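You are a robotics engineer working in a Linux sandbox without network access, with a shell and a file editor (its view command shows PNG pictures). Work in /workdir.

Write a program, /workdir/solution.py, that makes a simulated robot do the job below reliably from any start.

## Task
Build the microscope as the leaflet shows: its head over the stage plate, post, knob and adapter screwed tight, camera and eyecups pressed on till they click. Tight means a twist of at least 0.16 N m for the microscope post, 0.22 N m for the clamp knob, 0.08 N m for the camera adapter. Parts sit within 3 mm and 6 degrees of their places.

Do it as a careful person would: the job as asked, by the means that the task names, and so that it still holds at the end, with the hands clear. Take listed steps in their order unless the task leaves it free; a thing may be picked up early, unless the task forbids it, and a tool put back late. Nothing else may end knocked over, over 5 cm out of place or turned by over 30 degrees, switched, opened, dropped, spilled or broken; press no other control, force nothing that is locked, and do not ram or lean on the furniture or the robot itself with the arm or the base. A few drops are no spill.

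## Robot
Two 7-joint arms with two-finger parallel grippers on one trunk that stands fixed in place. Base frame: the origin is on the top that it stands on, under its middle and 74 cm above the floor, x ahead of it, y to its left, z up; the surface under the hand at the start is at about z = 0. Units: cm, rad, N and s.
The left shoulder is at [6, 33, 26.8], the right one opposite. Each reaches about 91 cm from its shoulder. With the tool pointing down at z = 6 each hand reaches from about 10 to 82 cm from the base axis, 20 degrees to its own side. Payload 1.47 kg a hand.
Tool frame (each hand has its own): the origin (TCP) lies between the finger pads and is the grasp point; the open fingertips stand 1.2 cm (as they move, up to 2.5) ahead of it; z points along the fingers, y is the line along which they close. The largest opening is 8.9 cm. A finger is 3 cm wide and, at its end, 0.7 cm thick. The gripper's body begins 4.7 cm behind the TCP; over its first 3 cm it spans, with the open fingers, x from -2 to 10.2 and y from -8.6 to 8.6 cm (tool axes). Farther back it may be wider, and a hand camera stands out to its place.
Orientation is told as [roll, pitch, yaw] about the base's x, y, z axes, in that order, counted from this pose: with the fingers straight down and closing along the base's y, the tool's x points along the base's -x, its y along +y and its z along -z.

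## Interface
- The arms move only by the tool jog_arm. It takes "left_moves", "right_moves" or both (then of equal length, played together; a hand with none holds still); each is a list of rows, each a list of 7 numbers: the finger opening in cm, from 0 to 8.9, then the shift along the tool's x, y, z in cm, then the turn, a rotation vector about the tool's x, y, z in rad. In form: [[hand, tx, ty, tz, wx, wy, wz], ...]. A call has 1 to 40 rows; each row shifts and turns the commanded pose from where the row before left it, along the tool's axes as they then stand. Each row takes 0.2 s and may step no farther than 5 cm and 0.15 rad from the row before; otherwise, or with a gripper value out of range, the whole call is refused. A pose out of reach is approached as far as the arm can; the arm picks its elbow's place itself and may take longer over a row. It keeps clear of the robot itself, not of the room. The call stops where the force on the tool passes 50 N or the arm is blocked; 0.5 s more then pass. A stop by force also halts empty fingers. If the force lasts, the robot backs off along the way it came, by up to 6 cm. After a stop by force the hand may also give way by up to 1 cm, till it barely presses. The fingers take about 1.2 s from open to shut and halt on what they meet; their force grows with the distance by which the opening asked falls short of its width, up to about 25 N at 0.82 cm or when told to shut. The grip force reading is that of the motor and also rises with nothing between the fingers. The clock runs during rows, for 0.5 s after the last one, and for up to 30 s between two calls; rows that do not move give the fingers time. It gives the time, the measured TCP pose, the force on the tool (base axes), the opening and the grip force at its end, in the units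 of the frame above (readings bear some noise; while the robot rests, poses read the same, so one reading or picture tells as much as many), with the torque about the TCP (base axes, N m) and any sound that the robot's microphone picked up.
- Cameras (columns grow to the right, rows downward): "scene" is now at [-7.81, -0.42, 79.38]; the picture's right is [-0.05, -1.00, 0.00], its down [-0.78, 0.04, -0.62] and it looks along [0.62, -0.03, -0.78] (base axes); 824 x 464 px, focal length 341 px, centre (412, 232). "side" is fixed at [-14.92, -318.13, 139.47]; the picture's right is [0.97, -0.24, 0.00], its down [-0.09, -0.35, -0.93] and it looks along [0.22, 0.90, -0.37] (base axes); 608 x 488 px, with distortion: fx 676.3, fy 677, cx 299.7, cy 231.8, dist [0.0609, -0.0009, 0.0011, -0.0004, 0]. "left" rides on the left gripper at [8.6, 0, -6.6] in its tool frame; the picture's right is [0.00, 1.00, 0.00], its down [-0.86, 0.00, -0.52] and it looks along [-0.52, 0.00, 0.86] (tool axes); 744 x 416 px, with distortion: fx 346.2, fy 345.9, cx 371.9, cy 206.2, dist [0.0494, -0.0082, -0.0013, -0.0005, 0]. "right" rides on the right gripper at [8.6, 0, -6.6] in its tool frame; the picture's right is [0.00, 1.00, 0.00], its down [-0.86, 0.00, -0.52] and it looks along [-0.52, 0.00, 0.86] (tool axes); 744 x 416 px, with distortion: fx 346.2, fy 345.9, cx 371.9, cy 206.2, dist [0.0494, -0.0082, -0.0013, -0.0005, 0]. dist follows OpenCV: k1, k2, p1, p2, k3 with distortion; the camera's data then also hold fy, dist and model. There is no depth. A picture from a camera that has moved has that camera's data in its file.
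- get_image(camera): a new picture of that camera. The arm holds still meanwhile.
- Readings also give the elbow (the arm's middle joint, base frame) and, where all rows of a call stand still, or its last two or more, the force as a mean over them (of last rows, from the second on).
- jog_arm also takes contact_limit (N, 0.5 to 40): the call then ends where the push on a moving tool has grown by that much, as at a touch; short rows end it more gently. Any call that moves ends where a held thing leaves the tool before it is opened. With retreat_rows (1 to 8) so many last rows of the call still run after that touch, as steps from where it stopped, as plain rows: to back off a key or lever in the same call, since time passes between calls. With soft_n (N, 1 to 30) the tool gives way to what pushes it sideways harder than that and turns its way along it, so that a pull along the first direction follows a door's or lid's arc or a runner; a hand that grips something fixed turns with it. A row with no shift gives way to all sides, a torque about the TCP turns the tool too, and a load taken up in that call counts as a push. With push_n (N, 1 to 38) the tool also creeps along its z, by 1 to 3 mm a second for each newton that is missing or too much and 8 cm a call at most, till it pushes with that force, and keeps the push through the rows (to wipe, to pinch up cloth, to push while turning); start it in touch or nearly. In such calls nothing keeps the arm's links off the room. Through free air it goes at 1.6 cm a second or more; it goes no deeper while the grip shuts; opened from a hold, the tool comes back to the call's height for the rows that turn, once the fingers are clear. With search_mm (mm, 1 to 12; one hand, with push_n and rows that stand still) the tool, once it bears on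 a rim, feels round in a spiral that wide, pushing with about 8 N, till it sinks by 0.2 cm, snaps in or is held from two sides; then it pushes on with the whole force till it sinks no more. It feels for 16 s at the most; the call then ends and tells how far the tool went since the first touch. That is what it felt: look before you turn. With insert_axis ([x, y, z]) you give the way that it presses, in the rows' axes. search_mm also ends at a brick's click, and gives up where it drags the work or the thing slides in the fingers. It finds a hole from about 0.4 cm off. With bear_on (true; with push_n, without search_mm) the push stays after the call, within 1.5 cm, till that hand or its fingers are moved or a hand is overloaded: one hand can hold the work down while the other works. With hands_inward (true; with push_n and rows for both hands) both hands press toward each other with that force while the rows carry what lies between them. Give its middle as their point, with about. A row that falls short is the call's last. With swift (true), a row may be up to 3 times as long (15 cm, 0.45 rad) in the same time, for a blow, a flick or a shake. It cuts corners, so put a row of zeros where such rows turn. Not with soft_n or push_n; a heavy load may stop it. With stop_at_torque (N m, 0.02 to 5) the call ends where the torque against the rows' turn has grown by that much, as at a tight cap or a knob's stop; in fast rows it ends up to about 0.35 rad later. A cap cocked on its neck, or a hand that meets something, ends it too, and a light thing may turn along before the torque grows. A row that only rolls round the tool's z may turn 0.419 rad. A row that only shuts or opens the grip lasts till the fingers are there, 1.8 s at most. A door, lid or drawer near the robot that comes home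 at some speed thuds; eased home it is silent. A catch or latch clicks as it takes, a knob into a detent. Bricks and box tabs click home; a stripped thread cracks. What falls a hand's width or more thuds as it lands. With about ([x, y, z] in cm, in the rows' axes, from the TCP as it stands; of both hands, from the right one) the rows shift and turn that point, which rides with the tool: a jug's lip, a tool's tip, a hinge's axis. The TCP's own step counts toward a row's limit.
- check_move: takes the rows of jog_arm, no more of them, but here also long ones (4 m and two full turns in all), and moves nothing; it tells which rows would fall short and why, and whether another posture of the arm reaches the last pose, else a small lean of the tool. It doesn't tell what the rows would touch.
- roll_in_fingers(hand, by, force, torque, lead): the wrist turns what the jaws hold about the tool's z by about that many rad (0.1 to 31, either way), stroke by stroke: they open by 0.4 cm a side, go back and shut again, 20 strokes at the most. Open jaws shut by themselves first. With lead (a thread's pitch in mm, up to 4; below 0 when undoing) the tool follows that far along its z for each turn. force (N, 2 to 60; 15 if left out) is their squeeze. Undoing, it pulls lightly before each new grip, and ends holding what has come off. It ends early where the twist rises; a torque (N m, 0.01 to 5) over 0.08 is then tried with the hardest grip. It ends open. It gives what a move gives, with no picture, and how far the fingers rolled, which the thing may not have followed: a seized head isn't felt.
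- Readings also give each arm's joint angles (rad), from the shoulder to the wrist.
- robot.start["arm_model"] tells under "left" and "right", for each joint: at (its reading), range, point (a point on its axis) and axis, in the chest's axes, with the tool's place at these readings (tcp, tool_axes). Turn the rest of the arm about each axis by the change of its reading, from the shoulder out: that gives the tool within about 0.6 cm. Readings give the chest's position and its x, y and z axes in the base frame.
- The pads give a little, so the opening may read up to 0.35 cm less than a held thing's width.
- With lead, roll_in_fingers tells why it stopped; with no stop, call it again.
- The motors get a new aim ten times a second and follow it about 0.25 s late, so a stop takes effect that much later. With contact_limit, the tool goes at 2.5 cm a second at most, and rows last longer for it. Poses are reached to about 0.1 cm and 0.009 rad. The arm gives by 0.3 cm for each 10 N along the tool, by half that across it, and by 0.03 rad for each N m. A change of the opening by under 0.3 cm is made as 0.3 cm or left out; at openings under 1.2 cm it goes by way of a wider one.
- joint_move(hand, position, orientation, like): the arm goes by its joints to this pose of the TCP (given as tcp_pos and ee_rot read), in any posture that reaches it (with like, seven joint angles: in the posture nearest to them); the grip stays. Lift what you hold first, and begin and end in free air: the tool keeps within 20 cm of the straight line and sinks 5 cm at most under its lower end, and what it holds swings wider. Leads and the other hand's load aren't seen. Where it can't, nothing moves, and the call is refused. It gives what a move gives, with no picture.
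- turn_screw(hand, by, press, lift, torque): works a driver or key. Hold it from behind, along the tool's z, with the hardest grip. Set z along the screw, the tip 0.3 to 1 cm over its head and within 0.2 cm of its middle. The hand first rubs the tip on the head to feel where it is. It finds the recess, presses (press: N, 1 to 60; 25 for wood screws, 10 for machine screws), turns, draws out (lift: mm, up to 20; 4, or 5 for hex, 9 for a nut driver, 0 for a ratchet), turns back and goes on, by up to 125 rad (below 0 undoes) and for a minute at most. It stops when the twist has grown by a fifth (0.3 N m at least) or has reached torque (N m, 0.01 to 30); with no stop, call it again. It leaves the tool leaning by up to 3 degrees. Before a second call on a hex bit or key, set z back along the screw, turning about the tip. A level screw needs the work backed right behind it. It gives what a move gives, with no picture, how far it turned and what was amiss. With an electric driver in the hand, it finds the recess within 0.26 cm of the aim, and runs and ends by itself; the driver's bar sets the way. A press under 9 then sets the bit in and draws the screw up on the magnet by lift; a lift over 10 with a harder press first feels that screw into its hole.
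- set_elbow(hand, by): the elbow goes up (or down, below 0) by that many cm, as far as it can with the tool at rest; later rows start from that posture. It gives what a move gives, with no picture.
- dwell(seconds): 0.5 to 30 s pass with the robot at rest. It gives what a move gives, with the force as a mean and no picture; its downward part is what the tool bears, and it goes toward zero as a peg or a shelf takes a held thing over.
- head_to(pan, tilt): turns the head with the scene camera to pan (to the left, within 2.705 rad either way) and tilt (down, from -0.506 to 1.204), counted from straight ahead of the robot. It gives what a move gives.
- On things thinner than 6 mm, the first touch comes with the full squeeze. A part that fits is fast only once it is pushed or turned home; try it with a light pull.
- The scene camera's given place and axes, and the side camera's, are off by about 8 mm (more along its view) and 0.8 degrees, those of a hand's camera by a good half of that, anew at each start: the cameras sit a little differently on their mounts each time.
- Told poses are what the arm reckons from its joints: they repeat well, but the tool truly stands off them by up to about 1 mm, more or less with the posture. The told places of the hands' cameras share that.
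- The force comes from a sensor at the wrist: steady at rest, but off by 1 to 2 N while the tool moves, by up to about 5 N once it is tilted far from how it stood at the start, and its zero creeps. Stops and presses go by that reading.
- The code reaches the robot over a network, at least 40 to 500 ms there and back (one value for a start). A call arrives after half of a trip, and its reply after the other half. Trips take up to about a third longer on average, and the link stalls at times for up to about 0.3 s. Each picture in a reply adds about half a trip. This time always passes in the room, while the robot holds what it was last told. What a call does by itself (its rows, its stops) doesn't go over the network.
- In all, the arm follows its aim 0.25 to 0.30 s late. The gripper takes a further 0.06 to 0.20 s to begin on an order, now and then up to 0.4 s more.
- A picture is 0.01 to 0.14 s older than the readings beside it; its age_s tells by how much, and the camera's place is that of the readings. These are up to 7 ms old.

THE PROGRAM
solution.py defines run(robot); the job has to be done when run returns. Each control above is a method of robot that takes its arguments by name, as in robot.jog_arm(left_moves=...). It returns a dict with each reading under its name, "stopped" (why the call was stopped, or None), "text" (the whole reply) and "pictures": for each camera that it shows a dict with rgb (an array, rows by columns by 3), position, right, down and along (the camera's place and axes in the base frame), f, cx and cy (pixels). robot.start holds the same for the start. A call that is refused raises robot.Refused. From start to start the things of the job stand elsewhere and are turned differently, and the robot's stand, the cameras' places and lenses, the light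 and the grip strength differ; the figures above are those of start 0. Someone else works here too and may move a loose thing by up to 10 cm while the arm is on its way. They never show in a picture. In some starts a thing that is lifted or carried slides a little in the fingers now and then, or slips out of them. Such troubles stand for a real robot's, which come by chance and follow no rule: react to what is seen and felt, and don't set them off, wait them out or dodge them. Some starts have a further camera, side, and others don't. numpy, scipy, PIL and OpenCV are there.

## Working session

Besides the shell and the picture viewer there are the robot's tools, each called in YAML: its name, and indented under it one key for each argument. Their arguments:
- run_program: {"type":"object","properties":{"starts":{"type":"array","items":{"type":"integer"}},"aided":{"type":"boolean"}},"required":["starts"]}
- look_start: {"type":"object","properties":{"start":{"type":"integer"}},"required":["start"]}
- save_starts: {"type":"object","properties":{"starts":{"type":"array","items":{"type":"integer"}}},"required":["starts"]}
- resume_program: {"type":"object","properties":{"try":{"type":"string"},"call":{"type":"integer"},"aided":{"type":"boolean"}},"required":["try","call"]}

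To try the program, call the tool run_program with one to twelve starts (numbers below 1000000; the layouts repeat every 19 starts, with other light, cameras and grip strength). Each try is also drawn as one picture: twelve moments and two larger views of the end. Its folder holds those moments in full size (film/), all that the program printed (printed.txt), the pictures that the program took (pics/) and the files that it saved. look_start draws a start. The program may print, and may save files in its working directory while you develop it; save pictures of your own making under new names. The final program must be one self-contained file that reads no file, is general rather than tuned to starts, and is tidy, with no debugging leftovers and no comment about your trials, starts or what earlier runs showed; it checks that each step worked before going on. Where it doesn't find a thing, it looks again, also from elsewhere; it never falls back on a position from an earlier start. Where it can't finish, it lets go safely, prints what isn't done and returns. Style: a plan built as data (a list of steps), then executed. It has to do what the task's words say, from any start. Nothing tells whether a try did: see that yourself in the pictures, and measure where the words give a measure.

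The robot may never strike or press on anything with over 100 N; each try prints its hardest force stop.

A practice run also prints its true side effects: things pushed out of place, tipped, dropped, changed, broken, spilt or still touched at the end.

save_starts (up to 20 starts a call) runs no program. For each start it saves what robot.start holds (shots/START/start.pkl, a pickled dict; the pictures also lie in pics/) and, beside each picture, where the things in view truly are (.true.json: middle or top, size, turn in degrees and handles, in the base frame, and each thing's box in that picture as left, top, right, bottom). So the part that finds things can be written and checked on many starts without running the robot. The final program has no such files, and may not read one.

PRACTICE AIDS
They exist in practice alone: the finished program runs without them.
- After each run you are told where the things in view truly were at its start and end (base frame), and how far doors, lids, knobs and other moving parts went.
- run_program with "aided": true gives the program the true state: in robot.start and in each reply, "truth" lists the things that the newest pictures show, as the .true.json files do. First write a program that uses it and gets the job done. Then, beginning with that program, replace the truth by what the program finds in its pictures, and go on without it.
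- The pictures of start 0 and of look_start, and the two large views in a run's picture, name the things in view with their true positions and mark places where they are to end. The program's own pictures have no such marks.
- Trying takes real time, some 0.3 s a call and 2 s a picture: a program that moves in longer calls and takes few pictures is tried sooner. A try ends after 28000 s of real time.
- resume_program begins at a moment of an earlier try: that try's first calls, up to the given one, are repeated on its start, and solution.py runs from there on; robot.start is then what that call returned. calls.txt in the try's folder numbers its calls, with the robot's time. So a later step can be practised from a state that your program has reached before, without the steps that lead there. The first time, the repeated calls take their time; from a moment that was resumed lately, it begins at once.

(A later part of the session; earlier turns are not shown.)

```bash
cd /workdir && cat src/a_geometry.py src/b_parts.py
```

```text
"""Builds the stereo microscope that the leaflet shows, step by step.

Every part has a solid model. The models are fitted to the edges in the hand cameras' pictures, and the
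same solids keep the arms clear of things. Lengths are in cm, angles in rad, poses are 4x4 matrices.
"""
import math
from contextlib import contextmanager, suppress
from dataclasses import dataclass, field
from functools import cache
from itertools import islice, product

import cv2
import numpy as np
from scipy.sparse.csgraph import shortest_path
from scipy.spatial import ConvexHull
from scipy.spatial.transform import Rotation

# ---------------------------------------------------------------- geometry

PI = math.pi
X, Y, Z = np.eye(3)
TOOL_DOWN = np.diag([-1.0, 1.0, -1.0])


def unit(v):
    v = np.asarray(v, float)
    return v / np.maximum(np.linalg.norm(v, axis=-1, keepdims=True), 1e-12)


def spin(vector):
    return Rotation.from_rotvec(vector).as_matrix()


def spin_vector(matrix):
    return Rotation.from_matrix(matrix).as_rotvec()


def angle_between(a, b):
    return math.acos(float(np.clip(unit(a) @ unit(b), -1, 1)))


def wrapped(angle):
    return (angle + PI) % (2 * PI) - PI


def pose(at=(0, 0, 0), axes=None):
    T = np.eye(4)
    T[:3, 3] = at
    if axes is not None:
        T[:3, :3] = axes
    return T


def turned(vector):
    return pose(axes=spin(vector))


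def shifted(T, by):
    return pose(by) @ T


def inverse(T):
    return pose(-T[:3, :3].T @ T[:3, 3], T[:3, :3].T)


def apply(T, points):
    return np.asarray(points, float) @ T[:3, :3].T + T[:3, 3]


def yaw_of(T):
    return math.atan2(T[1, 0], T[0, 0])


def swing(a, b):
    """The shortest turn that takes direction a to direction b."""
    axis = np.cross(a, b)
    if np.linalg.norm(axis) < 1e-9:
        axis = np.cross(a, X if abs(unit(a)[0]) < 0.9 else Y)
    return spin(unit(axis) * angle_between(a, b))


def between(A, B, share):
    turn = spin_vector(A[:3, :3].T @ B[:3, :3])
    return pose(A[:3, 3] + share * (B[:3, 3] - A[:3, 3]), A[:3, :3] @ spin(share * turn))


def gap(A, B):
    """Distance and angle between two poses."""
    return np.linalg.norm(A[:3, 3] - B[:3, 3]), np.linalg.norm(spin_vector(A[:3, :3].T @ B[:3, :3]))


class Solid:
    """A prism along its own z whose section is a rounded rectangle; hollow where it has a wall.

    It widens by `taper` for each cm along z. A `smooth` solid shows no crease against its own colour.
    """

    def __init__(self, colour, T, half, corner=0.0, wall=0.0, taper=0.0, smooth=False):
        self.colour, self.T, self.half, self.corner, self.wall = colour, T, np.array(half, float), corner, wall
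        self.taper, self.smooth = taper, smooth
        self.back = inverse(T)
        count = 36 if corner else 4
        angles = np.arange(count) * 2 * PI / count
        self.normals = np.c_[np.cos(angles), np.sin(angles)]
        self.offsets = np.abs(self.normals) @ (self.half[:2] - corner) + corner

    def outline(self, inset=0.0):
        """The section's corners; corner i lies between side i and side i + 1."""
        sides = np.stack([self.normals, np.roll(self.normals, -1, 0)], 1)
        offsets = np.stack([self.offsets, np.roll(self.offsets, -1)], 1) - inset
        return np.linalg.solve(sides, offsets[..., None])[..., 0]

    def rims(self, inset=0.0):
        """The corners of its two ends."""
        return np.array([np.c_[self.outline(inset - self.taper * z), np.full(len(self.normals), z)]
                         for z in (-self.half[2], self.half[2])])

    def distance(self, points):
        p = np.abs(apply(self.back, points))
        q = p[..., :2] - (self.half[:2] - self.corner)
        side = np.linalg.norm(np.maximum(q, 0), axis=-1) + np.minimum(q.max(-1), 0) - self.corner
        if self.wall:
            side = np.maximum(side, -side - self.wall)
        end = p[..., 2] - self.half[2]
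        return np.hypot(np.maximum(side, 0), np.maximum(end, 0)) + np.minimum(np.maximum(side, end), 0)

    def hit(self, eye, rays):
        """How far along each ray the solid is met (inf for a miss), and its outward normal there."""
        o, d = apply(self.back, eye), rays @ self.back[:3, :3].T
        faces = np.c_[self.normals, np.full(len(self.normals), -self.taper)]
        rate = d @ faces.T
        rate[np.abs(rate) < 1e-9] = 1e-9
        rise = np.where(np.abs(d[:, 2]) < 1e-9, 1e-9, d[:, 2])

        def span(inset):
            t = (self.offsets - inset - faces @ o) / rate
            enter, leave = np.where(rate < 0, t, -np.inf), np.where(rate > 0, t, np.inf)
            return enter.max(1), leave.min(1), faces[enter.argmax(1)], -faces[leave.argmin(1)]

        enter, leave, normal, _ = span(0.0)
        ends = (np.array([[-1.0], [1.0]]) * self.half[2] - o[2]) / rise
        normal = np.where((ends.min(0) > enter)[:, None], -np.sign(rise)[:, None] * Z, normal)
        enter, leave = np.maximum(enter, ends.min(0)), np.minimum(leave, ends.max(0))
        if self.wall:
            bore_enter, bore_leave, _, bore_normal = span(self.wall)
            hollow = (bore_enter < enter) & (enter < bore_leave)
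            enter, normal = np.where(hollow, bore_leave, enter), np.where(hollow[:, None], bore_normal, normal)
        return np.where((enter < leave) & (enter > 0), enter, np.inf), normal @ self.T[:3, :3].T

    def edges(self, eye, spacing):
        """Points on the rims, creases and outlines that an eye may see, and the edges' directions."""
        starts, ends, eye = [], [], apply(self.back, eye)
        for inset in (0.0, self.wall) if self.wall else (0.0,):
            for rim in self.rims(inset):
                starts.append(rim)
                ends.append(np.roll(rim, -1, 0))
        facing = self.normals @ eye[:2] > self.offsets + self.taper * eye[2]
        low, high = self.rims()[:, (facing != np.roll(facing, -1)) | (self.corner == 0)]
        starts.append(low)
        ends.append(high)
        starts, steps = np.vstack(starts), np.vstack(ends) - np.vstack(starts)
        reach = np.r_[0, np.cumsum(np.linalg.norm(steps, axis=1))]
        marks = np.arange(spacing / 2, reach[-1], spacing)
        i = np.searchsorted(reach, marks) - 1
        points = starts[i] + steps[i] * ((marks - reach[i]) / (reach[i + 1] - reach[i]))[:, None]
        return apply(self.T, points), unit(steps[i]) @ self.T[:3, :3].T

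    def moved(self, T):
        return Solid(self.colour, T @ self.T, self.half, self.corner, self.wall, self.taper, self.smooth)

    def filled(self):
        """The solid without its hollow, unless that is wide enough for a part to lie in."""
        return Solid(self.colour, self.T, self.half, self.corner) if self.half[0] < 2.5 else self


def block(colour, x, y, z, corner=0.0, wall=0.0, T=np.eye(4)):
    """A solid between the limits x, y and z of the frame T."""
    limits = np.array([x, y, z], float)
    return Solid(colour, T @ pose(limits.mean(1)), (limits[:, 1] - limits[:, 0]) / 2, corner, wall)


def rod(colour, start, end, radius, bore=0.0):
    """A round solid; start and end are points, or heights on the z axis."""
    start, end = (np.array(p, float) if np.ndim(p) else p * Z for p in (start, end))
    half = (radius, radius, np.linalg.norm(end - start) / 2)
    return Solid(colour, pose((start + end) / 2, swing(Z, end - start)), half, radius, radius - bore if bore else 0.0)


def bend(colour, *knots):
    """Smooth round solids through knots in the xz plane, each given as x, z and radius."""
    solids = []
    for (x0, z0, r0), (x1, z1, r1) in zip(knots, knots[1:]):
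        shape = rod(colour, (x0, 0, z0), (x1, 0, z1), (r0 + r1) / 2)
        solids.append(Solid(colour, shape.T, shape.half, shape.corner, 0.0, (r1 - r0) / (2 * shape.half[2]), True))
    return solids


def first_hit(solids, eye, rays):
    """Depth, normal and index of the nearest solid along each ray (index -1 for none)."""
    depth, normal, index = np.full(len(rays), np.inf), np.zeros((len(rays), 3)), np.full(len(rays), -1)
    for i, solid in enumerate(solids):
        to = solid.T[:3, 3] - eye
        near = np.flatnonzero(to @ to - (rays @ to) ** 2 <= solid.half @ solid.half)
        if len(near):
            t, n = solid.hit(eye, rays[near])
            nearer = t < depth[near]
            near = near[nearer]
            depth[near], normal[near], index[near] = t[nearer], n[nearer], i
    return depth, normal, index


# ---------------------------------------------------------------- the kit

MAT_TOP, MAT_HALF = 0.7, np.array([14.5, 32.0])
GRAZE = 0.12  # the mat counts as this much thinner, so that fingertips may come down on it
BASE_TOP, STUD_X, STAGE_X, SOCKET_Y = 1.6, -7.8, 0.6, 6.4
BRIDGE = pose((3.37, 0, 7.36), spin(Y * PI / 4))
TUBE_Y, TUBE_END = 3.1, 4.87
HOLDERS = ((10.6, -21.5), (10.6, -26.8))
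EASEL_FACE = pose((9.2, 0, 0), spin(-Y * 0.47))


def socket(x, y, z):
    return [block('black', (x - a, x + a), (y - b, y + b), (z, z + 1.4)) for a, b in ((0.75, 1.02), (1.02, 0.75))]


# Each model stands on its own z = 0, the way up that it has in the finished microscope.
MODELS = {
    'mat': [block('green', (-14.5, 14.5), (-32, 32), (0, MAT_TOP - GRAZE), 1.0)],
    'fixtures': [*(s for x, y in HOLDERS for s in socket(x, y, MAT_TOP)),
                 *(block('black', (x - 0.45, x + 0.45), (11.3, 15.0), (MAT_TOP, 1.15)) for x in (-6.0, 6.1)),
                 *(block('black', (x - 0.45, x + 0.45), (y, y + 0.5), (MAT_TOP, 1.9))
                   for x in (-6.0, 6.1) for y in (11.3, 14.5))],
    'leaflet': [block('white', (-0.2, 0), (-21, 21), (0, 29.7), T=EASEL_FACE)],
    'base': [block('white', (-11, 11), (-8.5, 8.5), (0, BASE_TOP), 2.25),
             rod('metal', (STUD_X, 0, BASE_TOP), (STUD_X, 0, BASE_TOP + 1.15), 0.45),
             rod('white', (STAGE_X, 0, BASE_TOP), (STAGE_X, 0, BASE_TOP + 0.3), 3.45, 3.05),
             *socket(STAGE_X, SOCKET_Y, BASE_TOP), *socket(STAGE_X, -SOCKET_Y, BASE_TOP)],
    'stage plate': [rod('black', 0, 0.8, 2.9)],
    'lamp': [block('black', (-0.585, 0.585), (-0.585, 0.585), (0, 3.4)),
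             *bend('metal', (0, 3.4, 0.31), (0, 5.9, 0.31), (0.24, 6.6, 0.31), (0.62, 7.15, 0.31), (1.28, 7.09, 0.31)),
             *bend('blue', (1.18, 7.2, 0.51), (1.49, 6.81, 0.88), (2.42, 5.67, 0.88))],
    'post': [rod('metal', 0, 16.65, 1.245), rod('metal', 16.65, 18.05, 0.35), rod('black', -0.01, 0, 0.5)],
    'sleeve': [rod('black', 0, 11.0, 1.67, 1.33)],
    'focus arm': [rod('white', 0, 6.0, 1.97, 1.34), block('white', (1.6, 4.88), (-1.9, 1.9), (0, 6.0)),
                  *(rod('black', (3.25, s * 2.2, 3.3), (3.25, s * 3.63, 3.3), 1.6) for s in (-1, 1)),
                  rod('white', (8.42, 0, 0), (8.42, 0, 1.8), 3.39, 2.68)],
    'knob': [rod('red', 0, 1.82, 1.78)],
    'head': [rod('black', 0, 4.0, 2.51), block('white', (-3.4, 3.4), (-2.9, 2.9), (4.0, 8.8), 0.5),
             rod('metal', 8.8, 9.6, 1.08), rod('black', 9.6, 9.61, 0.78),
             block('white', (-1.8, 1.8), (-4.8, 4.8), (-1.5, 1.5), 0.8, T=BRIDGE),
             *(rod('black', *apply(BRIDGE, [(0, y, 1.5), (0, y, TUBE_END)]), 1.52, 1.18) for y in (-TUBE_Y, TUBE_Y))],
    'adapter': [rod('metal', 0, 2.9, 1.7), rod('metal', 2.9, 3.78, 0.92), rod('black', 3.78, 3.79, 0.69)],
    'camera': [rod('blue', 0, 3.68, 1.97), rod('black', 3.68, 3.8, 1.49)],
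    'eyepiece': [rod('metal', 0, 1.8, 1.1), rod('black', 1.8, 3.35, 1.54), rod('white', 3.35, 3.7, 1.54),
                 rod('black', 3.7, 4.37, 1.54), rod('black', 4.37, 4.99, 1.24), rod('blue', 4.99, 5.0, 1.0)],
    'eyecup': [rod('slate', 0, 1.48, 1.72, 1.33)],
}
ROUND = {'stage plate', 'post', 'sleeve', 'knob', 'adapter', 'camera', 'eyepiece', 'eyecup'}
ENDS_ALIKE = {'stage plate', 'sleeve', 'eyecup'}


@cache
def hull_points(kind):
    """The corners of a model's solids."""
    return np.vstack([apply(s.T, rim) for s in MODELS[kind] for rim in s.rims()])


@dataclass(eq=False)
class Thing:
    """A thing on the bench with its pose, as last seen.

    `sunk` is how far it must be drawn along its axis to be free, `rolled` how far it has been screwed on;
    `failed` lists the hands and grips that failed on it.
    """
    kind: str
    T: np.ndarray
    built: bool = False
    sunk: float = 0.0
    rolled: float = 0.0
    failed: list = field(default_factory=list)

    @property
    def doubted(self):
        """Whether a picture that fails to show it is reason to break off; after some failures, touch decides."""
        return not self.built and len(self.failed) < 3

    def solids(self):
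        return [s.moved(self.T) for s in MODELS[self.kind]]

    def middle(self):
        points = hull_points(self.kind)
        return apply(self.T, (points.min(0) + points.max(0)) / 2)
```

```bash
cd /workdir && cat src/d_arms.py src/e_bench.py
```

```text
# ---------------------------------------------------------------- arms and hands

CAMERA_MOUNT = pose((8.6, 0, -6.6), np.array([[0, 1, 0], [-0.8556, 0, -0.5176], [-0.5176, 0, 0.8556]]).T)
WIDE_OPEN = 8.9
ARM_ROOM = 1.0


class Trouble(Exception):
    """A move or a check did not come out as it should."""


class NoWay(Trouble):
    """A hand can't get where it should."""


def fingertip(opening):
    """How far the fingertips stand ahead of the TCP; they swing on links 5.5 cm long."""
    return math.sqrt(5.5 ** 2 - (opening / 2 - 0.893) ** 2) - 3.0


def finger_solids(opening):
    """What the fingers hide from their own camera, in the tool's frame."""
    tip, half = fingertip(opening), opening / 2
    return [block('black', (-1.55, 1.55), sorted((s * (half - 0.03), s * (half + thick))), (tip - back, tip - front))
            for s in (-1, 1) for thick, front, back in ((0.75, -0.05, 1.3), (1.35, 1.2, 3.6), (3.0, 3.6, 7.0))]


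def gripper_balls(opening):
    """Rows of x, y, z and radius that fill the gripper, in the tool's frame."""
    tip, half = fingertip(opening), opening / 2
    balls = [(9.1, 0, -7.9, 2.0), (6.6, 0, -10.1, 0.8), (5, 0, -11.2, 0.8), (0, 0, -6.7, 2.1), (0, 0, -17, 4.0)]
    for s in (-1, 1):
        balls += [(x, s * (half + 0.33), tip - back, 0.33)
                  for x in np.linspace(-1.2, 1.2, 5) for back in (0.3, 0.9, 1.5, 2.2, 2.9, 3.5)]
        balls += [(x, s * (half + 0.7), tip - back, 0.6) for x in (-0.8, 0, 0.8) for back in (1.8, 2.7, 3.6)]
        balls += [(x, s * (half + 1.1), tip - back, 0.9) for x in (-0.7, 0.7) for back in (4.4, 5.8)]
        balls += [(0, s * (half + out), tip - back, 1.0) for out, back in ((2.1, 5.4), (3.1, 6.3), (4.2, 7.1))]
        balls += [(x, s * y, -5.4, 0.85) for x in (-1.2, 1.2) for y in (0.7, 2.3, 4.0)]
        balls += [(0, s * 3, -6.8, 2.2), (0, s * 2.2, -10, 3.1), (0, s * 1.5, -13.5, 3.8), (0, s * 4.2, -16.8, 1.3),
                  (-4.3, s * 0.9, -9.7, 2.3)]
    return np.array(balls)


@cache
def model_balls(kind):
    """Small balls on a model's rims and along its solids."""
    balls = []
    for s in MODELS[kind]:
        radius = min(0.4, s.half.min())
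        if radius > 0.05:
            ring = s.outline(radius)[::3 if s.corner else 1]
            for z in np.linspace(-1, 1, 2 + int(s.half[2])) * (s.half[2] - radius):
                balls.append(np.c_[apply(s.T, np.c_[ring, np.full(len(ring), z)]), np.full(len(ring), radius)])
    return np.vstack(balls)


def carried(balls, poses):
    """The balls' middles for each of the poses."""
    return balls[:, :3] @ poses[:, :3, :3].transpose(0, 2, 1) + poses[:, None, :3, 3]


def clearance(solids, points, radii, enough=3.0):
    """For each row of balls, the smallest gap to any solid, or `enough` if that is less."""
    gaps = np.full(len(points), enough)
    low, high = (points - radii[:, None]).min(1), (points + radii[:, None]).max(1)
    for solid in solids:
        middle, reach = solid.T[:3, 3], np.abs(solid.T[:3, :3]) @ solid.half
        rows = np.maximum(low - middle - reach, middle - reach - high).max(1) < np.maximum(gaps, 0)
        if rows.any():
            gaps[rows] = np.minimum(gaps[rows], (solid.distance(points[rows]) - radii).min(1))
    return gaps


class Arm:
    """The kinematics and the bulk of one arm."""

    def __init__(self, start, side):
        model = start['arm_model'][side]
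        chest = pose(start['chest position'], np.array(start['chest axes']).T)
        self.at, self.limits = np.array(model['at']), np.array(model['range'])
        self.points, self.axes = apply(chest, model['point']), unit(np.array(model['axis']) @ chest[:3, :3].T)
        self.rest = chest @ pose(model['tcp'], np.array(model['tool_axes']).T)
        self.cross = np.array([np.cross(axis, np.eye(3)).T for axis in self.axes])
        P, A, down = self.points, self.axes, self.rest[:3, 2]
        upper, fore = unit(P[2] - P[1]), A[4] * np.sign(A[4] @ (P[4] - P[3]))
        shoulder_in, elbow_in, wrist_in = A[[1, 3, 5]] * (1 if side == 'right' else -1)
        housing = [P[1] + 7.6 * shoulder_in + s * 1.9 * np.cross(A[1], upper) for s in (-1, 1)]
        runs = [(0, P[1] - 22 * Z, P[1], 6.3), (1, P[1] + 3 * shoulder_in, P[1], 5.8),
                *((1, edge - 2 * upper, edge + 12 * upper, 4.0) for edge in housing),
                (1, P[1] + 4 * shoulder_in + 12 * upper, P[1] + 12.5 * upper, 5.5), (2, P[1] + 15 * upper, P[1] + 22 * upper, 5.3),
                (2, P[3] + 2.5 * elbow_in, P[3] - 6 * elbow_in, 5.5), (3, P[4] - 33 * fore - 5 * elbow_in, P[4] - 26 * fore, 5.5),
                (3, P[4] - 26 * fore, P[4] - 14 * fore, 4.8), (4, P[4] - 13 * fore, P[4] - 6 * fore - 5.5 * wrist_in, 4.4),
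                (4, P[4] - 6 * wrist_in, P[4] + wrist_in, 4.4), (5, P[4], P[6] - 9.7 * down, 4.5),
                (5, P[6] - 11 * down, P[6] - 4 * down, 4.3)]
        balls = [(link, *middle, radius) for link, a, b, radius in runs
                 for middle in np.linspace(a, b, 1 + math.ceil(1.3 * np.linalg.norm(b - a) / radius))]
        self.links, self.balls = np.array(balls)[:, 0].astype(int), np.array(balls)[:, 1:]

    def frames(self, joints):
        """How each link has moved from its pose at the start, for each row of joint angles."""
        turn = (np.atleast_2d(joints) - self.at)[..., None, None]
        own = np.tile(np.eye(4), (len(turn), 7, 1, 1))
        own[..., :3, :3] += np.sin(turn) * self.cross + (1 - np.cos(turn)) * (self.cross @ self.cross)
        own[..., :3, 3] = self.points - np.einsum('nkij,kj->nki', own[..., :3, :3], self.points)
        for k in range(1, 7):
            own[:, k] = own[:, k - 1] @ own[:, k]
        return own

    def tools(self, joints):
        return self.frames(joints)[:, 6] @ self.rest

    def bulk(self, joints):
        frames = self.frames(joints)[:, self.links]
        return np.einsum('nmij,mj->nmi', frames[..., :3, :3], self.balls[:, :3]) + frames[..., :3, 3]

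    def solve(self, tools, seeds=None):
        """Joint angles with the elbow up for each tool pose, and whether they reach it."""
        if seeds is None:
            wrist = tools[:, :3, 3] - 22 * tools[:, :3, 2] - self.points[1]
            joints = np.tile([0, 0.3, 0, 1.6, 0, 1.2, 0], (len(tools), 1))
            joints[:, 0] = np.arctan2(wrist[:, 1], wrist[:, 0]) * np.sign(self.axes[0, 2])
            now = self.tools(joints)[:, :3, :3]
            twist = now.transpose(0, 2, 1) @ tools[:, :3, :3]
            roll = np.arctan2(twist[:, 1, 0] - twist[:, 0, 1], twist[:, 0, 0] + twist[:, 1, 1])
            joints[:, 6] = roll * np.sign(self.axes[6] @ self.rest[:3, 2])
        else:
            joints = np.array(np.broadcast_to(seeds, (len(tools), 7)))
        error, busy = np.zeros(len(tools)), np.arange(len(tools))
        for _ in range(30):
            frames = self.frames(joints[busy])
            now = frames[:, 6] @ self.rest
            axes = np.einsum('nkij,kj->nki', frames[..., :3, :3], self.axes)
            points = np.einsum('nkij,kj->nki', frames[..., :3, :3], self.points) + frames[..., :3, 3]
            jacobian = np.concatenate([np.cross(axes, now[:, None, :3, 3] - points) / 20, axes], 2)
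            jacobian[:, 2] = 0
            miss = np.c_[(tools[busy, :3, 3] - now[:, :3, 3]) / 20,
                         spin_vector(tools[busy, :3, :3] @ now[:, :3, :3].transpose(0, 2, 1))]
            normal = jacobian.transpose(0, 2, 1) @ jacobian + 1e-3 * np.eye(6)
            step = (jacobian @ np.linalg.solve(normal, miss[..., None]))[..., 0]
            joints[busy] += step / np.maximum(1, np.abs(step).max(1, keepdims=True) / 0.5)
            joints[busy, 3] = np.clip(joints[busy, 3], 0.55, 2.9)
            error[busy] = np.linalg.norm(miss, axis=1)
            busy = busy[error[busy] > 2e-4]
            if not len(busy):
                break
        if seeds is None:
            joints[:, [4, 6]] = wrapped(joints[:, [4, 6]])
        within = ((joints > self.limits[:, 0] + 0.08) & (joints < self.limits[:, 1] - 0.08)).all(1)
        return joints, within & (error < 2e-3)


class Hand:
    """One arm's gripper and camera.

    `readings` is shared by both hands and holds the robot's latest reply; `bias` shifts what this arm reckons so that
    it agrees with the other arm.
    """

    def __init__(self, robot, side, readings):
        self.robot, self.side, self.readings = robot, side, readings
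        self.arm = Arm(robot.start, side)
        self.outward = 1 if side == 'left' else -1
        self.mount, self.white = np.eye(4), np.full(3, 180.0)
        self.bias, self.correction = np.zeros(3), np.eye(4)
        self.opening, self.loose_opening = WIDE_OPEN, WIDE_OPEN
        self.load, self.grip, self.load_width, self.least_width = None, None, 0.0, 0.0
        self.sounds = ''

    def reading(self, name):
        return np.array(self.readings[f'{self.side}_{name}'], float)

    @property
    def joints(self):
        return self.reading('joint angles')

    @property
    def width(self):
        return float(np.clip(self.reading('grip_width'), 0, WIDE_OPEN))

    @property
    def told(self):
        return pose(self.reading('tcp_pos'), Rotation.from_euler('xyz', self.reading('ee_rot')).as_matrix() @ TOOL_DOWN)

    @property
    def T(self):
        """The tool's pose in the frame that this hand's camera measures in."""
        return self.correction @ self.told

    def call(self, control, **arguments):
        try:
            reply = getattr(self.robot, control)(**arguments)
        except self.robot.Refused as refusal:
            raise NoWay(f'{control} was refused: {refusal}') from refusal
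        self.readings.update(reply)
        self.sounds += str(reply.get('heard', ''))
        return reply

    def check_load(self):
        if self.load and self.width < self.least_width:
            raise Trouble(f'the {self.load.kind} has slipped')

    def look(self):
        picture = self.call('get_image', camera=self.side)['pictures'][self.side]
        view = View(picture, self.mount, self.white, self.bias)
        view.tool = view.told @ inverse(CAMERA_MOUNT)
        view.screens = [s.moved(view.tool) for s in finger_solids(self.width)]
        self.correction = view.tool @ inverse(self.told)
        return view

    def rows(self, way, stride=2.5, here=None):
        """The rows of jog_arm that take the tool straight through the poses of `way`."""
        rows, here = [], self.T if here is None else here
        for goal in way:
            distance, angle = gap(here, goal)
            count = max(1, math.ceil(max(distance / stride, angle / min(0.12, 0.1 * stride))))
            stops = [between(here, goal, k / count) for k in range(count + 1)]
            for a, b in zip(stops, stops[1:]):
                step = inverse(a) @ b
                rows.append([self.opening, *map(float, step[:3, 3]), *map(float, spin_vector(step[:3, :3]))])
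            here = goal
        return rows

    def jog(self, rows, **options):
        """Plays rows; returns why they were stopped, or None."""
        for first in range(0, len(rows), 40):
            stopped = self.call('jog_arm', **{f'{self.side}_moves': rows[first:first + 40]}, **options)['stopped']
            self.check_load()
            if stopped:
                return stopped
        return None

    def move(self, *way, stride=2.5, **options):
        return self.jog(self.rows(way, stride), **options)

    def still(self, count=1):
        return [[self.opening, 0, 0, 0, 0, 0, 0]] * count

    def press(self, direction, force, rows=3, **options):
        """Creeps along a direction of the base frame until the tool pushes with the force."""
        return self.jog(self.still(rows), push_n=force, insert_axis=(self.T[:3, :3].T @ direction).tolist(), **options)

    def set_opening(self, opening):
        if abs(opening - self.opening) > 0.05:
            self.opening = float(opening)
            self.jog(self.still())

    def swing_to(self, joints, splits=3):
        """Goes by the joints to a posture; a swing that is refused is made in two halves."""
        tool = self.arm.tools(joints)[0]
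        angles = Rotation.from_matrix(tool[:3, :3] @ TOOL_DOWN).as_euler('xyz')
        self.correction = pose(self.bias)
        try:
            stopped = self.call('joint_move', hand=self.side, position=tool[:3, 3].tolist(), orientation=angles.tolist(),
                                like=[float(q) for q in joints])['stopped']
        except NoWay:
            if not splits:
                raise
            for posture in ((self.joints + joints) / 2, joints):
                self.swing_to(posture, splits - 1)
            return
        self.check_load()
        if stopped:
            raise Trouble(stopped)

# ---------------------------------------------------------------- the bench and ways across it

WALL_FROM_MAT = 58.0
TRAVEL_ROOM, LEAST_ROOM = 2.0, 1.05
SWIVEL = 0.6


class Bench:
    """What is known to stand on the bench and around it, and where the hands can go."""

    def __init__(self, hands):
        self.hands, self.things, self.room, self.unseen = hands, [], [], []
        self.built = {}

    def set_room(self, mat):
        """The bench top, the head camera's mast, and the wall with its switch box to the left of the mat."""
        self.room = [block('white', (-30, 120), (-120, 120), (-20, 0)), block('black', (-25, 1), (-5, 5), (0, 90)),
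                     block('white', (-110, 100), (WALL_FROM_MAT, 90), (0, 120), T=mat),
                     block('white', (-27, 25), (WALL_FROM_MAT - 5, 90), (36, 70), T=mat)]

    def all(self, kind):
        return [thing for thing in self.things if thing.kind == kind]

    def one(self, kind):
        return self.all(kind)[0]

    def loose(self, kind=None):
        return [thing for thing in self.things if thing.kind in GRIPS and not thing.built and kind in (None, thing.kind)]

    def seat_of(self, step):
        return self.built[step.host].T @ step.seat

    def riders(self, name):
        """A built part and all that sits on it."""
        return [self.built[name], *(thing for step in PLAN if isinstance(step, Step) and step.host == name
                                    and step.name in self.built for thing in self.riders(step.name))]

    def other(self, hand):
        return self.hands[self.hands[0] is hand]

    def solids(self, but=()):
        loads = [hand.load for hand in self.hands]
        return [s for thing in self.things if thing not in but and thing not in loads for s in thing.solids()]

    def ground(self, xy):
        """The height of what a small thing would rest on at xy: the bench, the mat or the base."""
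        points, height = np.concatenate([xy, np.zeros_like(xy[..., :1])], -1), 0.0
        for kind, half, top in (('mat', MAT_HALF, MAT_TOP), ('base', (11, 8.5), MAT_TOP + BASE_TOP)):
            for thing in self.all(kind):
                height = np.where((np.abs(apply(inverse(thing.T), points)[..., :2]) < half).all(-1), top, height)
        return height

    def gripper_room(self, tools, opening, but=(), extra=()):
        balls = gripper_balls(opening)
        solids = [*self.solids(but), *extra, *self.room, *self.unseen]
        return clearance(solids, carried(balls, tools), balls[:, 3])

    def load_room(self, kind, poses, but=()):
        balls = model_balls(kind)
        return clearance([*self.solids(but), *self.room, *self.unseen], carried(balls, poses), balls[:, 3])

    def arm_room(self, hand, joints):
        """How clear the links are of the room, of their own pedestal and of things, beyond a margin."""
        arm = hand.arm
        moving, bulk = arm.links > 0, arm.bulk(joints)
        room = clearance([*self.solids(), *self.room, *self.unseen], bulk[:, moving], arm.balls[moving, 3], 6.0)
        pedestal = rod('white', arm.points[1] * (1, 1, 0), arm.points[1] + 4 * Z, 9.0)
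        balls = gripper_balls(WIDE_OPEN)
        own = clearance([pedestal], carried(balls, arm.tools(joints)), balls[:, 3], 6.0)
        return np.minimum(room, own) - ARM_ROOM

    def mutual_room(self, hand, joints):
        """How clear this arm is of the other one, beyond a margin."""
        other, balls = self.other(hand), gripper_balls(WIDE_OPEN)
        balls = np.vstack([balls[balls[:, 3] >= 1], [(0, y, 0, 2.5) for y in (-4, 0, 4)]])
        mine, theirs = (np.concatenate([h.arm.bulk(q), carried(balls, h.arm.tools(q))], 1)
                        for h, q in ((hand, joints), (other, other.joints)))
        radii = np.r_[hand.arm.balls[:, 3], balls[:, 3]]
        gaps = np.linalg.norm(mine[:, :, None] - theirs[0], axis=-1) - radii[:, None] - radii
        return gaps.min((1, 2)) - 3.0

    def travel_room(self, hand, joints):
        """How clear the arm, the gripper and its load are of everything, in each posture."""
        tools = hand.arm.tools(joints)
        room = np.minimum(self.gripper_room(tools, hand.width), self.mutual_room(hand, joints))
        room = np.minimum(room, self.arm_room(hand, joints) + 1.0)
        if hand.load:
            room = np.minimum(room, self.load_room(hand.load.kind, tools @ inverse(hand.grip)))
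        return room

    def route(self, hand, goal, room, gain):
        """Postures through which the joints can go straight to the posture `goal` with so much room.

        Where an end is tight, the room must grow by `gain` for each cm away from it.
        """
        start, arm = hand.joints, hand.arm
        ends = np.array([start, goal])
        tools = arm.tools(ends)
        lifts = [(0, 0, 8), (0, 0, 16), (-6, 0, 14), (-10, 0, 24), (0, 0, 26)]
        raised, reached = arm.solve(np.array([shifted(T, lift) for T in tools for lift in lifts]),
                                    np.repeat(ends, len(lifts), 0))
        high = [[share * start[0] + (1 - share) * goal[0], -0.1, 0, 1.7, 0, 1.5, roll]
                for share in (0, 0.5, 1) for roll in (start[6], goal[6])]
        nodes = np.vstack([ends, raised[reached], high])
        end_room = np.minimum(self.travel_room(hand, ends) - 0.3, room)
        cost = np.linalg.norm((nodes[:, None] - nodes) * (1.5, 1.5, 1, 1.2, 0.6, 0.6, 0.3), axis=-1) + 0.3
        passed = set()

        def passable(i, j):
            count = 3 + int(np.abs((nodes[j] - nodes[i]) * (2, 2, 1, 1.5, 1, 1, 0.5)).sum() / 0.06)
            postures = np.linspace(nodes[i], nodes[j], count)
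            away = np.linalg.norm(arm.tools(postures)[:, None, :3, 3] - tools[:, :3, 3], axis=-1)
            wanted = np.minimum((end_room + gain * np.maximum(away - 1, 0)).min(1), room)
            return (self.travel_room(hand, postures) >= wanted).all()

        while True:
            lengths, previous = shortest_path(np.where(np.isfinite(cost), cost, 0), indices=0, return_predecessors=True)
            if not np.isfinite(lengths[1]):
                return None
            path = [1]
            while path[0]:
                path.insert(0, previous[path[0]])
            for i, j in zip(path, path[1:]):
                if (i, j) not in passed and not passable(i, j):
                    cost[i, j] = cost[j, i] = np.inf
                    break
                passed.add((i, j))
            else:
                return nodes[path]

    def travel(self, hand, goal):
        """Takes a hand to the posture `goal`; False, with no move, where there is no way."""
        routes = (self.route(hand, goal, *wish) for wish in ((TRAVEL_ROOM, 0.25), (TRAVEL_ROOM, 0.03), (LEAST_ROOM, 0.03)))
        route = next((route for route in routes if route is not None), None)
        if route is None:
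            return False
        for a, b in zip(route, route[1:]):
            hops = math.ceil(np.abs((b - a) * (1, 1, 1, 1, 0.8, 0.8, 0.3)).max() / 0.9 - 0.02)
            for posture in np.linspace(a, b, hops + 1)[1:]:
                hand.swing_to(posture)
        return True

    def postures(self, hand, tools, seeds=None):
        """Joint angles for each tool pose and how awkward they are; inf where the arm can't take the pose.

        Without seeds, the elbow leans inward where that gives a cramped arm more room.
        """
        q, reached = hand.arm.solve(tools, seeds)
        room = self.arm_room(hand, q)
        cost = (ramp(room, 3, 0) + 2 * ramp(q[:, 3], 1.1, 0.55) + 3 * ramp(np.abs(q[:, 5]), 0.6, 0.15)
                + 2 * ramp(np.abs(q[:, [4, 6]]), 2.3, 3.0).sum(1) + 0.3 * np.abs(q[:, 4]) + 0.1 * np.abs(q[:, 6]))
        cost = np.where(reached & (room > 0), cost, np.inf)
        cramped = np.flatnonzero(reached & (room < 1.0) & (q[:, 0] < 0.5))
        if seeds is None and len(cramped):
            leaning, other_cost = self.postures(hand, tools[cramped], q[cramped] + SWIVEL * np.array([1, 0, -1, 0, 0, 0, 0]))
            better = other_cost < cost[cramped]
            q[cramped[better]], cost[cramped[better]] = leaning[better], other_cost[better]
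        return q, cost

    def go_to_any(self, hand, tools, costs=0.0):
        """Takes a hand to the handiest of several tool poses; returns its index, or None if none can be reached."""
        tools = np.asarray(tools)
        joints, cost = self.postures(hand, tools)
        room = self.travel_room(hand, joints)
        cost = cost + costs + 0.25 * np.abs(joints - hand.joints).sum(1) + 8 * ramp(room, TRAVEL_ROOM, LEAST_ROOM)
        cost[room < LEAST_ROOM] = np.inf
        for index in np.argsort(cost)[:6]:
            if np.isfinite(cost[index]) and self.travel(hand, joints[index]):
                return index
        return None

    def park(self, hand):
        """Takes a hand up and as far out to its own side as there is room."""
        side = min(42.0, self.one('mat').T[1, 3] + 38) if hand.outward > 0 else 50.0
        places = np.array([(33, side, 42), (38, side - 4, 46), (30, side - 9, 48), (30, 29, 48), (30, 24, 48)])
        tools = [pose(place * (1, hand.outward, 1), spin(Z * yaw) @ TOOL_DOWN)
                 for place in places for yaw in np.arange(8) * PI / 4]
        if self.go_to_any(hand, tools, np.repeat([0, 2, 4, 6, 8], 8)) is None:
            raise NoWay(f'the {hand.side} hand finds no way aside')

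    def give_way_to(self, hand):
        self.park(self.other(hand))


def vantage(target, distance, heading, dip):
    """The tool pose from which the hand's camera looks at a target along a heading, dipped below the level."""
    along = spin(Z * heading) @ spin(Y * dip) @ X
    right = spin(Z * heading) @ Y
    return pose(target - distance * along, np.c_[right, np.cross(along, right), along]) @ inverse(CAMERA_MOUNT)
```

```bash
cd /workdir && cat src/j_job.py src/h_plan.py
```

```text
# ---------------------------------------------------------------- doing the job

EXTRA_TORQUE = 0.1
OFF_LINE = 0.14
TIGHT = 'rose to the torque asked for'


class Job:
    """Carries the parts and joins them."""

    def __init__(self, robot):
        readings = dict(robot.start)
        self.hands = [Hand(robot, side, readings) for side in ('left', 'right')]
        self.bench = Bench(self.hands)
        self.lookout = Lookout(self.bench)

    # ---- carrying

    def come_near(self, hand, thing, T, grip, width, lead):
        """Takes a hand to where its straight way to a part's pose T begins; returns the variant of T that it chose."""
        poses = alike(thing.kind, T)
        [result] = access(self.bench, [hand], poses @ grip, width, lead, [thing])
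        joints = result.shut_joints if hand.load else result.open_joints
        cost = result.cost + 0.1 * np.abs(joints - hand.joints).sum(1)
        for index in np.argsort(cost)[:4]:
            if np.isfinite(cost[index]):
                hand.loose_opening = result.opening[index]
                if not hand.load:
                    hand.set_opening(hand.loose_opening)
                if self.bench.travel(hand, joints[index]):
                    return poses[index]
        raise NoWay(f'the {hand.side} hand finds no way with the {thing.kind}')

    def grasp(self, hand, thing, grip, views):
        """Grips a part that the views show, unless it has been moved meanwhile."""
        thing.T = self.come_near(hand, thing, thing.T, grip.T, grip.width, way_out(thing))
        view = hand.look()
        if thing.doubted and self.lookout.is_gone(thing, view):
            raise Trouble(f'the {thing.kind} is not where it was')
        self.lookout.refit(thing, [view, view, *views[-1:]])
        tool = thing.T @ grip.T
        if not hand.move(backed(tool, 3.5), stride=1.0, contact_limit=6):
            hand.move(tool, stride=0.5, contact_limit=6)
        miss = (inverse(tool) @ hand.T)[:3, 3]
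        note('descent', (hand.readings['stopped'] or '')[:20], miss, hand.reading('wrist_force'))
        if np.linalg.norm(miss) < 0.5 and not (thing.doubted and self.lookout.is_gone(thing, hand.look())):
            hand.set_opening(0)
            note('width', hand.width, grip.width, hand.reading('wrist_force'), hand.reading('gripper_force'))
            if -0.6 - GIVE.get(thing.kind, 0) < hand.width - grip.width < 0.6:
                hand.load, hand.grip = thing, grip.closed.T @ pose(miss * (1, 0, 1))
                hand.load_width, hand.least_width = grip.width, hand.width - 0.6 - GIVE.get(thing.kind, 0) * bool(thing.sunk)
                return
        self.back_off(hand)
        raise Trouble(f'the fingers missed the {thing.kind}')

    def lift(self, hand):
        """Lifts the gripped part clear; tells whether it came."""
        stopped = hand.move(shifted(hand.T, way_out(hand.load)), stride=0.8, contact_limit=12)
        note('lifted', stopped, hand.width, hand.reading('wrist_force'))
        if not stopped:
            hand.load.sunk = hand.load.rolled = 0.0
        return not stopped

    def check_hold(self, hand):
        """Looks at how the part sits between the fingers; returns the view."""
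        view = hand.look()
        if not self.lookout.refit_load(hand, view) and hand.load.doubted:
            raise Trouble(f'the {hand.load.kind} is not seen between the fingers')
        return view

    def back_off(self, hand):
        hand.set_opening(hand.loose_opening)
        hand.move(backed(hand.T, APPROACH), stride=1.2)

    def release(self, hand, sunk=0.0):
        thing, hand.load = hand.load, None
        thing.T, thing.sunk = hand.T @ inverse(hand.grip), sunk
        self.back_off(hand)

    def put_down(self, hand, T):
        thing = hand.load
        T = self.come_near(hand, thing, T, hand.grip, hand.load_width, LIFT * Z)
        self.lookout.refit_load(hand, hand.look())
        if not hand.move(shifted(T, 0.6 * Z) @ hand.grip, stride=1.0, contact_limit=4):
            hand.move(shifted(T, -0.3 * Z) @ hand.grip, stride=0.1, contact_limit=2.5)
        hand.press(-Z, 1.5)
        note('put down', (hand.T @ inverse(hand.grip) - T)[:3, 3], hand.reading('wrist_force'))
        self.release(hand)
        thing.T = T

    def set_aside(self, hand):
        """Puts the held part down at the handiest free place."""
        thing, taking = hand.load, np.array([[0 if other is hand else np.inf for other in self.hands]])
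        thing.T = hand.T @ inverse(hand.grip)
        for leg in legs_aside(self.bench, thing, [Grip(hand.grip, hand.load_width, 0)], taking):
            with suppress(NoWay):
                return self.put_down(hand, leg.T)
        raise NoWay(f'there is no place for the {thing.kind}')

    # ---- joining

    def lower(self, hand, step, goal):
        """Lets the held part down along the axis of its seat until it bears; tells whether it has gone in."""
        axis = goal[:3, 2]

        def height():
            return (inverse(goal) @ hand.T @ inverse(hand.grip))[2, 3] - step.catch

        near = np.clip((step.depth - step.catch) / 2, 0.25, 0.45)
        hand.move(shifted(goal, axis * (step.depth + 0.4)) @ hand.grip, stride=0.5, contact_limit=4)
        rep('above', hand, goal)
        for _ in range(2):
            deep = shifted(hand.T, -axis * (height() + step.catch))
            hand.move(deep, stride=0.2 if step.depth < 5 else 0.5, contact_limit=4, soft_n=1.5)
            hand.press(-axis, 3)
            rep('press', hand, goal)
            if height() < near:
                return height() > -1.0
            before = height()
            sank = 'sank' in (hand.press(-axis, 8, search_mm=4) or '') or height() < before - 0.5
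            rep('search', hand, goal)
            if 'snap' in hand.sounds or height() < near + 0.4 * sank:
                return True
            if not sank:
                break
        return False

    def roll(self, hand, step, thing, by):
        """Turns a part on its thread; tells whether it has come tight."""
        torque = (step.torque + EXTRA_TORQUE) * (1 if by > 0 else 2)
        reply = hand.call('roll_in_fingers', hand=hand.side, by=by, force=25, torque=torque,
                          lead=math.copysign(10 * step.pitch, by))
        thing.rolled += reply.get('fingers rolled', 0)
        note('roll', by, thing.rolled, reply['stopped'], hand.sounds)
        return TIGHT in (reply['stopped'] or '')

    def screw(self, hand, step, thing):
        """Turns a part until it is tight, and tells whether it is; one that binds too early is undone again."""
        due = 2 * PI * step.catch / step.pitch
        tight = any(self.roll(hand, step, thing, 31) for _ in range(3 + int(due / 15)))
        if tight and thing.rolled < 0.75 * due:
            self.roll(hand, step, thing, -min(31, abs(thing.rolled) + 2))
            return False
        return tight

    def click(self, hand, axis):
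        """Presses the part harder and harder until it is heard to click; tells whether it did."""
        for force in (10, 14, 17, 20, 24, 30):
            if 'snap' in hand.sounds or 'click' in hand.sounds:
                break
            hand.press(-axis, force, 5)
            note('push', force, hand.reading('wrist_force'), hand.sounds)
        return 'snap' in hand.sounds or 'click' in hand.sounds

    def fasten(self, hand, step):
        """Makes the part in the seat fast as the step asks, and lets go of it."""
        fast = (self.screw(hand, step, hand.load) if step.join == 'screw' else
                self.click(hand, self.bench.seat_of(step)[:3, 2]) if step.join == 'click' else True)
        self.release(hand, step.depth)
        if not fast:
            raise Trouble(f'the {step.name} has not come fast')

    def insert(self, hand, step, T):
        """Brings the held part over the pose T in its seat and lets it down into it."""
        bench, thing, lead = self.bench, hand.load, T[:3, 2] * (step.depth + 1.5)
        T = self.come_near(hand, thing, T, hand.grip, hand.load_width, T[:3, 2] * step.lead)
        variant = inverse(bench.seat_of(step)) @ T
        self.check_hold(hand)
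        hand.move(shifted(T, lead) @ hand.grip, stride=0.8, contact_limit=4)
        checkpoint(self, step.name + ' hover')
        for _ in range(2):
            view = self.check_hold(hand)
            if step.join == 'screw' and (angle_between(hand.grip[:3, 2], -Z) > 0.08 or np.linalg.norm(hand.grip[:2, 3]) > 0.22):
                raise Trouble(f'the {step.name} is held askew')
            goal = self.lookout.sight_seat(step, view, Thing(thing.kind, view.tool @ inverse(hand.grip))) @ variant
            hand.sounds = ''
            if self.lower(hand, step, goal):
                return
            rise = (shifted(goal, lead) @ hand.grip - hand.T)[:3, 3] @ goal[:3, 2]
            if hand.move(shifted(hand.T, rise * goal[:3, 2]), stride=0.5, contact_limit=12):
                return
        raise Trouble(f'the {step.name} does not go in')

    # ---- a whole step

    def recover(self, hand):
        """Frees a hand after a trouble: it sets its part aside, or looks for it if it has lost it."""
        thing = hand.load
        if thing is None:
            return
        hand.load = None
        hand.jog(hand.still(6))
        if hand.width > 0.3:
            hand.load, hand.least_width = thing, 0.3
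            self.set_aside(hand)
        else:
            thing.T = hand.T @ inverse(hand.grip)
            hand.move(shifted(hand.T, 4 * Z), stride=1.0, contact_limit=8)
            hand.set_opening(WIDE_OPEN)
            self.lookout.find_again(thing, hand)

    def carry(self, step, leg, views):
        """Takes a part along one leg of its way."""
        hand, thing = leg.hand, leg.thing
        self.bench.give_way_to(hand)
        self.grasp(hand, thing, leg.grip, views)
        hand.sounds = ''
        if not self.lift(hand):
            if not (leg.in_seat and thing.sunk):
                self.release(hand, thing.sunk)
                raise Trouble(f'the {thing.kind} does not come free')
        else:
            self.check_hold(hand)
            if not leg.in_seat:
                return self.put_down(hand, leg.T)
            self.insert(hand, step, leg.T)
        self.fasten(hand, step)

    def bring(self, step):
        """Brings a part into its seat, leg by leg, and makes it fast there; returns the last leg."""
        bench, examined, reason = self.bench, {}, 'it needs too many new grips'
        things = bench.loose(step.kind)
        for _ in range(30):
            try:
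                for hand in self.hands:
                    self.recover(hand)
                things = [thing for thing in things if thing.sunk] or things
                goal = bench.seat_of(step)
                leg = next_leg(bench, things, goal, goal[:3, 2] * step.lead, step.join == 'screw')
                note('leg', leg.thing.kind, leg.cost, *((leg.hand.side, (GRIPS[leg.thing.kind] + [leg.grip]).index(leg.grip), leg.grip.cost, leg.T[:3, 3], leg.in_seat) if leg.hand else ()))
                if leg.cost == np.inf:
                    unsure = [thing for thing in things if all(thing is not seen for _, seen in examined)]
                    if not unsure:
                        reason = 'the fingers find no way to it'
                        break
                    leg = Leg(np.inf, unsure[0], min(self.hands, key=lambda h: -h.outward * unsure[0].T[1, 3]))
                if (leg.hand, leg.thing) not in examined:
                    examined[leg.hand, leg.thing] = self.lookout.examine(leg.hand, leg.thing)
                    continue
                views, examined = examined[leg.hand, leg.thing], {}
                leg.thing.failed.append((leg.hand, leg.grip))
                self.carry(step, leg, views)
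                leg.thing.failed.pop()
                if leg.T is goal:
                    return leg
                things = [leg.thing] if leg.thing in things and leg.cost > 0 else things
            except Trouble as trouble:
                note('TROUBLE', trouble, self.hands[0].readings['stopped'], [hand.sounds for hand in self.hands])
                examined, reason = {}, str(trouble)
        raise Trouble(reason)

    def confirm(self, step, hand, thing):
        """Looks at a part that has been let go in its seat; if it sits right, it joins the microscope."""
        bench = self.bench
        strength, shift, turn = self.lookout.seat_error(step, thing, self.lookout.review(hand, thing))
        if strength < SEEN:
            return False
        thing.T = bench.seat_of(step)
        if step.join == 'set':
            thing.T = thing.T @ pose(shift, spin(turn))
            if np.linalg.norm(shift) > 0.28 or abs(turn[2]) > 0.07 or np.linalg.norm(turn) > 0.09:
                return False
        thing.built, bench.built[step.name] = True, thing
        return True

    def install(self, step):
        for _ in range(4):
            leg = self.bring(step)
            if self.confirm(step, leg.hand, leg.thing):
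                return
            note('TROUBLE not seated')
        raise Trouble('it does not sit right')

    # ---- setting built parts straight

    @contextmanager
    def holding(self, things, axial=False):
        """Has the handiest hand hold one of some built parts, and let go of it afterwards."""
        for attempts_left in reversed(range(5)):
            leg = leg_to_hold(self.bench, things, axial)
            if leg.cost == np.inf:
                raise NoWay(f'the fingers find no way to the {leg.thing.kind}')
            hand, thing, place = leg.hand, leg.thing, leg.thing.T
            note('hold', thing.kind, leg.cost, hand.side, GRIPS[thing.kind].index(leg.grip))
            try:
                self.bench.give_way_to(hand)
                self.grasp(hand, thing, leg.grip, [])
                break
            except Trouble as trouble:
                note('TROUBLE', trouble)
                thing.failed.append((hand, leg.grip))
                if not attempts_left:
                    raise
            finally:
                thing.T, hand.load = place, None
        try:
            yield hand
        finally:
            self.back_off(hand)

    @contextmanager
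    def slackened(self, step):
        """Undoes the screw of a step a little, if there is one, and tightens it again afterwards."""
        screws = [self.bench.built[step.name]] if step else []
        for thing in screws:
            with self.holding(screws, axial=True) as hand:
                self.roll(hand, step, thing, -1.0)
        try:
            yield
        finally:
            for thing in screws:
                with self.holding(screws, axial=True) as hand:
                    if not self.screw(hand, step, thing):
                        raise Trouble(f'the {step.name} has not come fast again')

    def straighten(self, step):
        bench, part = self.bench, self.bench.built[step.part]
        for attempts_left in reversed(range(4)):
            offset = apply(inverse(bench.built['base'].T) @ part.T, step.mark)[1]
            note('offset', step.name, offset)
            if abs(offset) < OFF_LINE * (1 if attempts_left else 2):
                return
            if attempts_left:
                swing_by = part.T @ turned(-Z * offset / step.mark[0]) @ inverse(part.T)
                with self.slackened(step.clamp), self.holding([bench.built[name] for name in step.handles]) as hand:
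                    hand.move(swing_by @ hand.T, stride=0.1, contact_limit=8)
                    note('swung', hand.readings['stopped'], hand.reading('wrist_force'))
                    for thing in bench.riders(step.part):
                        thing.T = swing_by @ thing.T
                bench.give_way_to(hand)
                self.lookout.review(hand, part)
        raise Trouble(f'the {step.part} does not come straight')

    def finish(self):
        """Lets go of what is still held, and takes both hands clear."""
        for hand in self.hands:
            try:
                if hand.load:
                    self.set_aside(hand)
            except Trouble:
                if hand.load:
                    hand.load = None
                    hand.move(shifted(hand.T, -hand.T[2, 3] * Z), stride=0.5, contact_limit=3)
                    self.back_off(hand)
        for hand in self.hands:
            self.bench.park(hand)


def run(robot):
    job, undone = Job(robot), list(PLAN)
    try:
        job.lookout.survey(robot.start['pictures']['scene'])
        for step in PLAN:
            checkpoint(job, step.name)
            try:
                job.install(step) if isinstance(step, Step) else job.straighten(step)
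                undone.remove(step)
            except Trouble as trouble:
                print(f'{step.name}: {trouble}.')
                if isinstance(step, Step):
                    break
    except Trouble as trouble:
        print(f'Stopped: {trouble}.')
    try:
        job.finish()
    except Trouble as trouble:
        print(f'The hands are not clear: {trouble}.')
    print(f'Not done: {", ".join(step.name for step in undone)}.' if undone else 'The microscope is built.')
# ---------------------------------------------------------------- the plan


@dataclass(frozen=True, eq=False)
class Step:
    """A part goes to the pose `seat` in the frame of its host, the last `depth` cm of the way along its own axis.

    It is set in, screwed tight or pressed till it clicks; a thread or a catch first stops it `catch` cm short.
    """
    name: str
    kind: str
    host: str
    seat: np.ndarray
    depth: float
    join: str = 'set'
    catch: float = 0.0
    pitch: float = 0.0
    torque: float = 0.0

    @property
    def lead(self):
        """How far over its seat the part is brought, so that it stays clear even if it has slid in the fingers."""
        return self.depth + 4.0


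@dataclass(frozen=True, eq=False)
class Swing:
    """A built part is swung about its upright axis until its point `mark` is over the base's middle line.

    It is led by one of the `handles`; the screw of the step `clamp` is slackened meanwhile.
    """
    name: str
    part: str
    mark: tuple
    handles: tuple
    clamp: Step = None


SIDES = (('left', 1), ('right', -1))
CLAMP = Step('clamp knob', 'knob', 'post', pose((0, 0, 17.0)), 1.05, 'screw', 0.75, 0.125, 0.22)
PLAN = [
    Step('stage plate', 'stage plate', 'base', pose((STAGE_X, 0, BASE_TOP)), 0.3),
    *(Step(f'{side} lamp', 'lamp', 'base', pose((STAGE_X, s * SOCKET_Y, BASE_TOP), spin(-s * Z * PI / 2)), 1.4)
      for side, s in SIDES),
    Step('post', 'post', 'base', pose((STUD_X, 0, BASE_TOP)), 1.15, 'screw', 0.45, 0.15, 0.16),
    Step('sleeve', 'sleeve', 'post', pose(), 18.05),
    Step('focus arm', 'focus arm', 'post', pose((0, 0, 11.0)), 7.05),
    CLAMP,
    Swing('focus arm over the stage', 'focus arm', (8.42, 0, 0), ('focus arm',), CLAMP),
    Step('head', 'head', 'focus arm', pose((8.42, 0, -2.2)), 4.0),
    Step('camera adapter', 'adapter', 'head', pose((0, 0, 8.8)), 0.8, 'screw', 0.25, 0.125, 0.08),
    Step('camera', 'camera', 'camera adapter', pose((0, 0, 3.0)), 0.78, 'click', 0.2),
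    *(Step(f'{side} eyepiece', 'eyepiece', 'head', BRIDGE @ pose((0, s * TUBE_Y, TUBE_END - 1.8)), 1.8)
      for side, s in SIDES),
    Swing('head straight', 'head', (9.2, 0, 13.2), ('left eyepiece', 'right eyepiece')),
    *(Step(f'{side} eyecup', 'eyecup', f'{side} eyepiece', pose((0, 0, 4.37)), 0.63, 'click', 0.22) for side, s in SIDES),
    Swing('head straight at the end', 'head', (9.2, 0, 13.2), ('left eyecup', 'right eyecup')),
]
```

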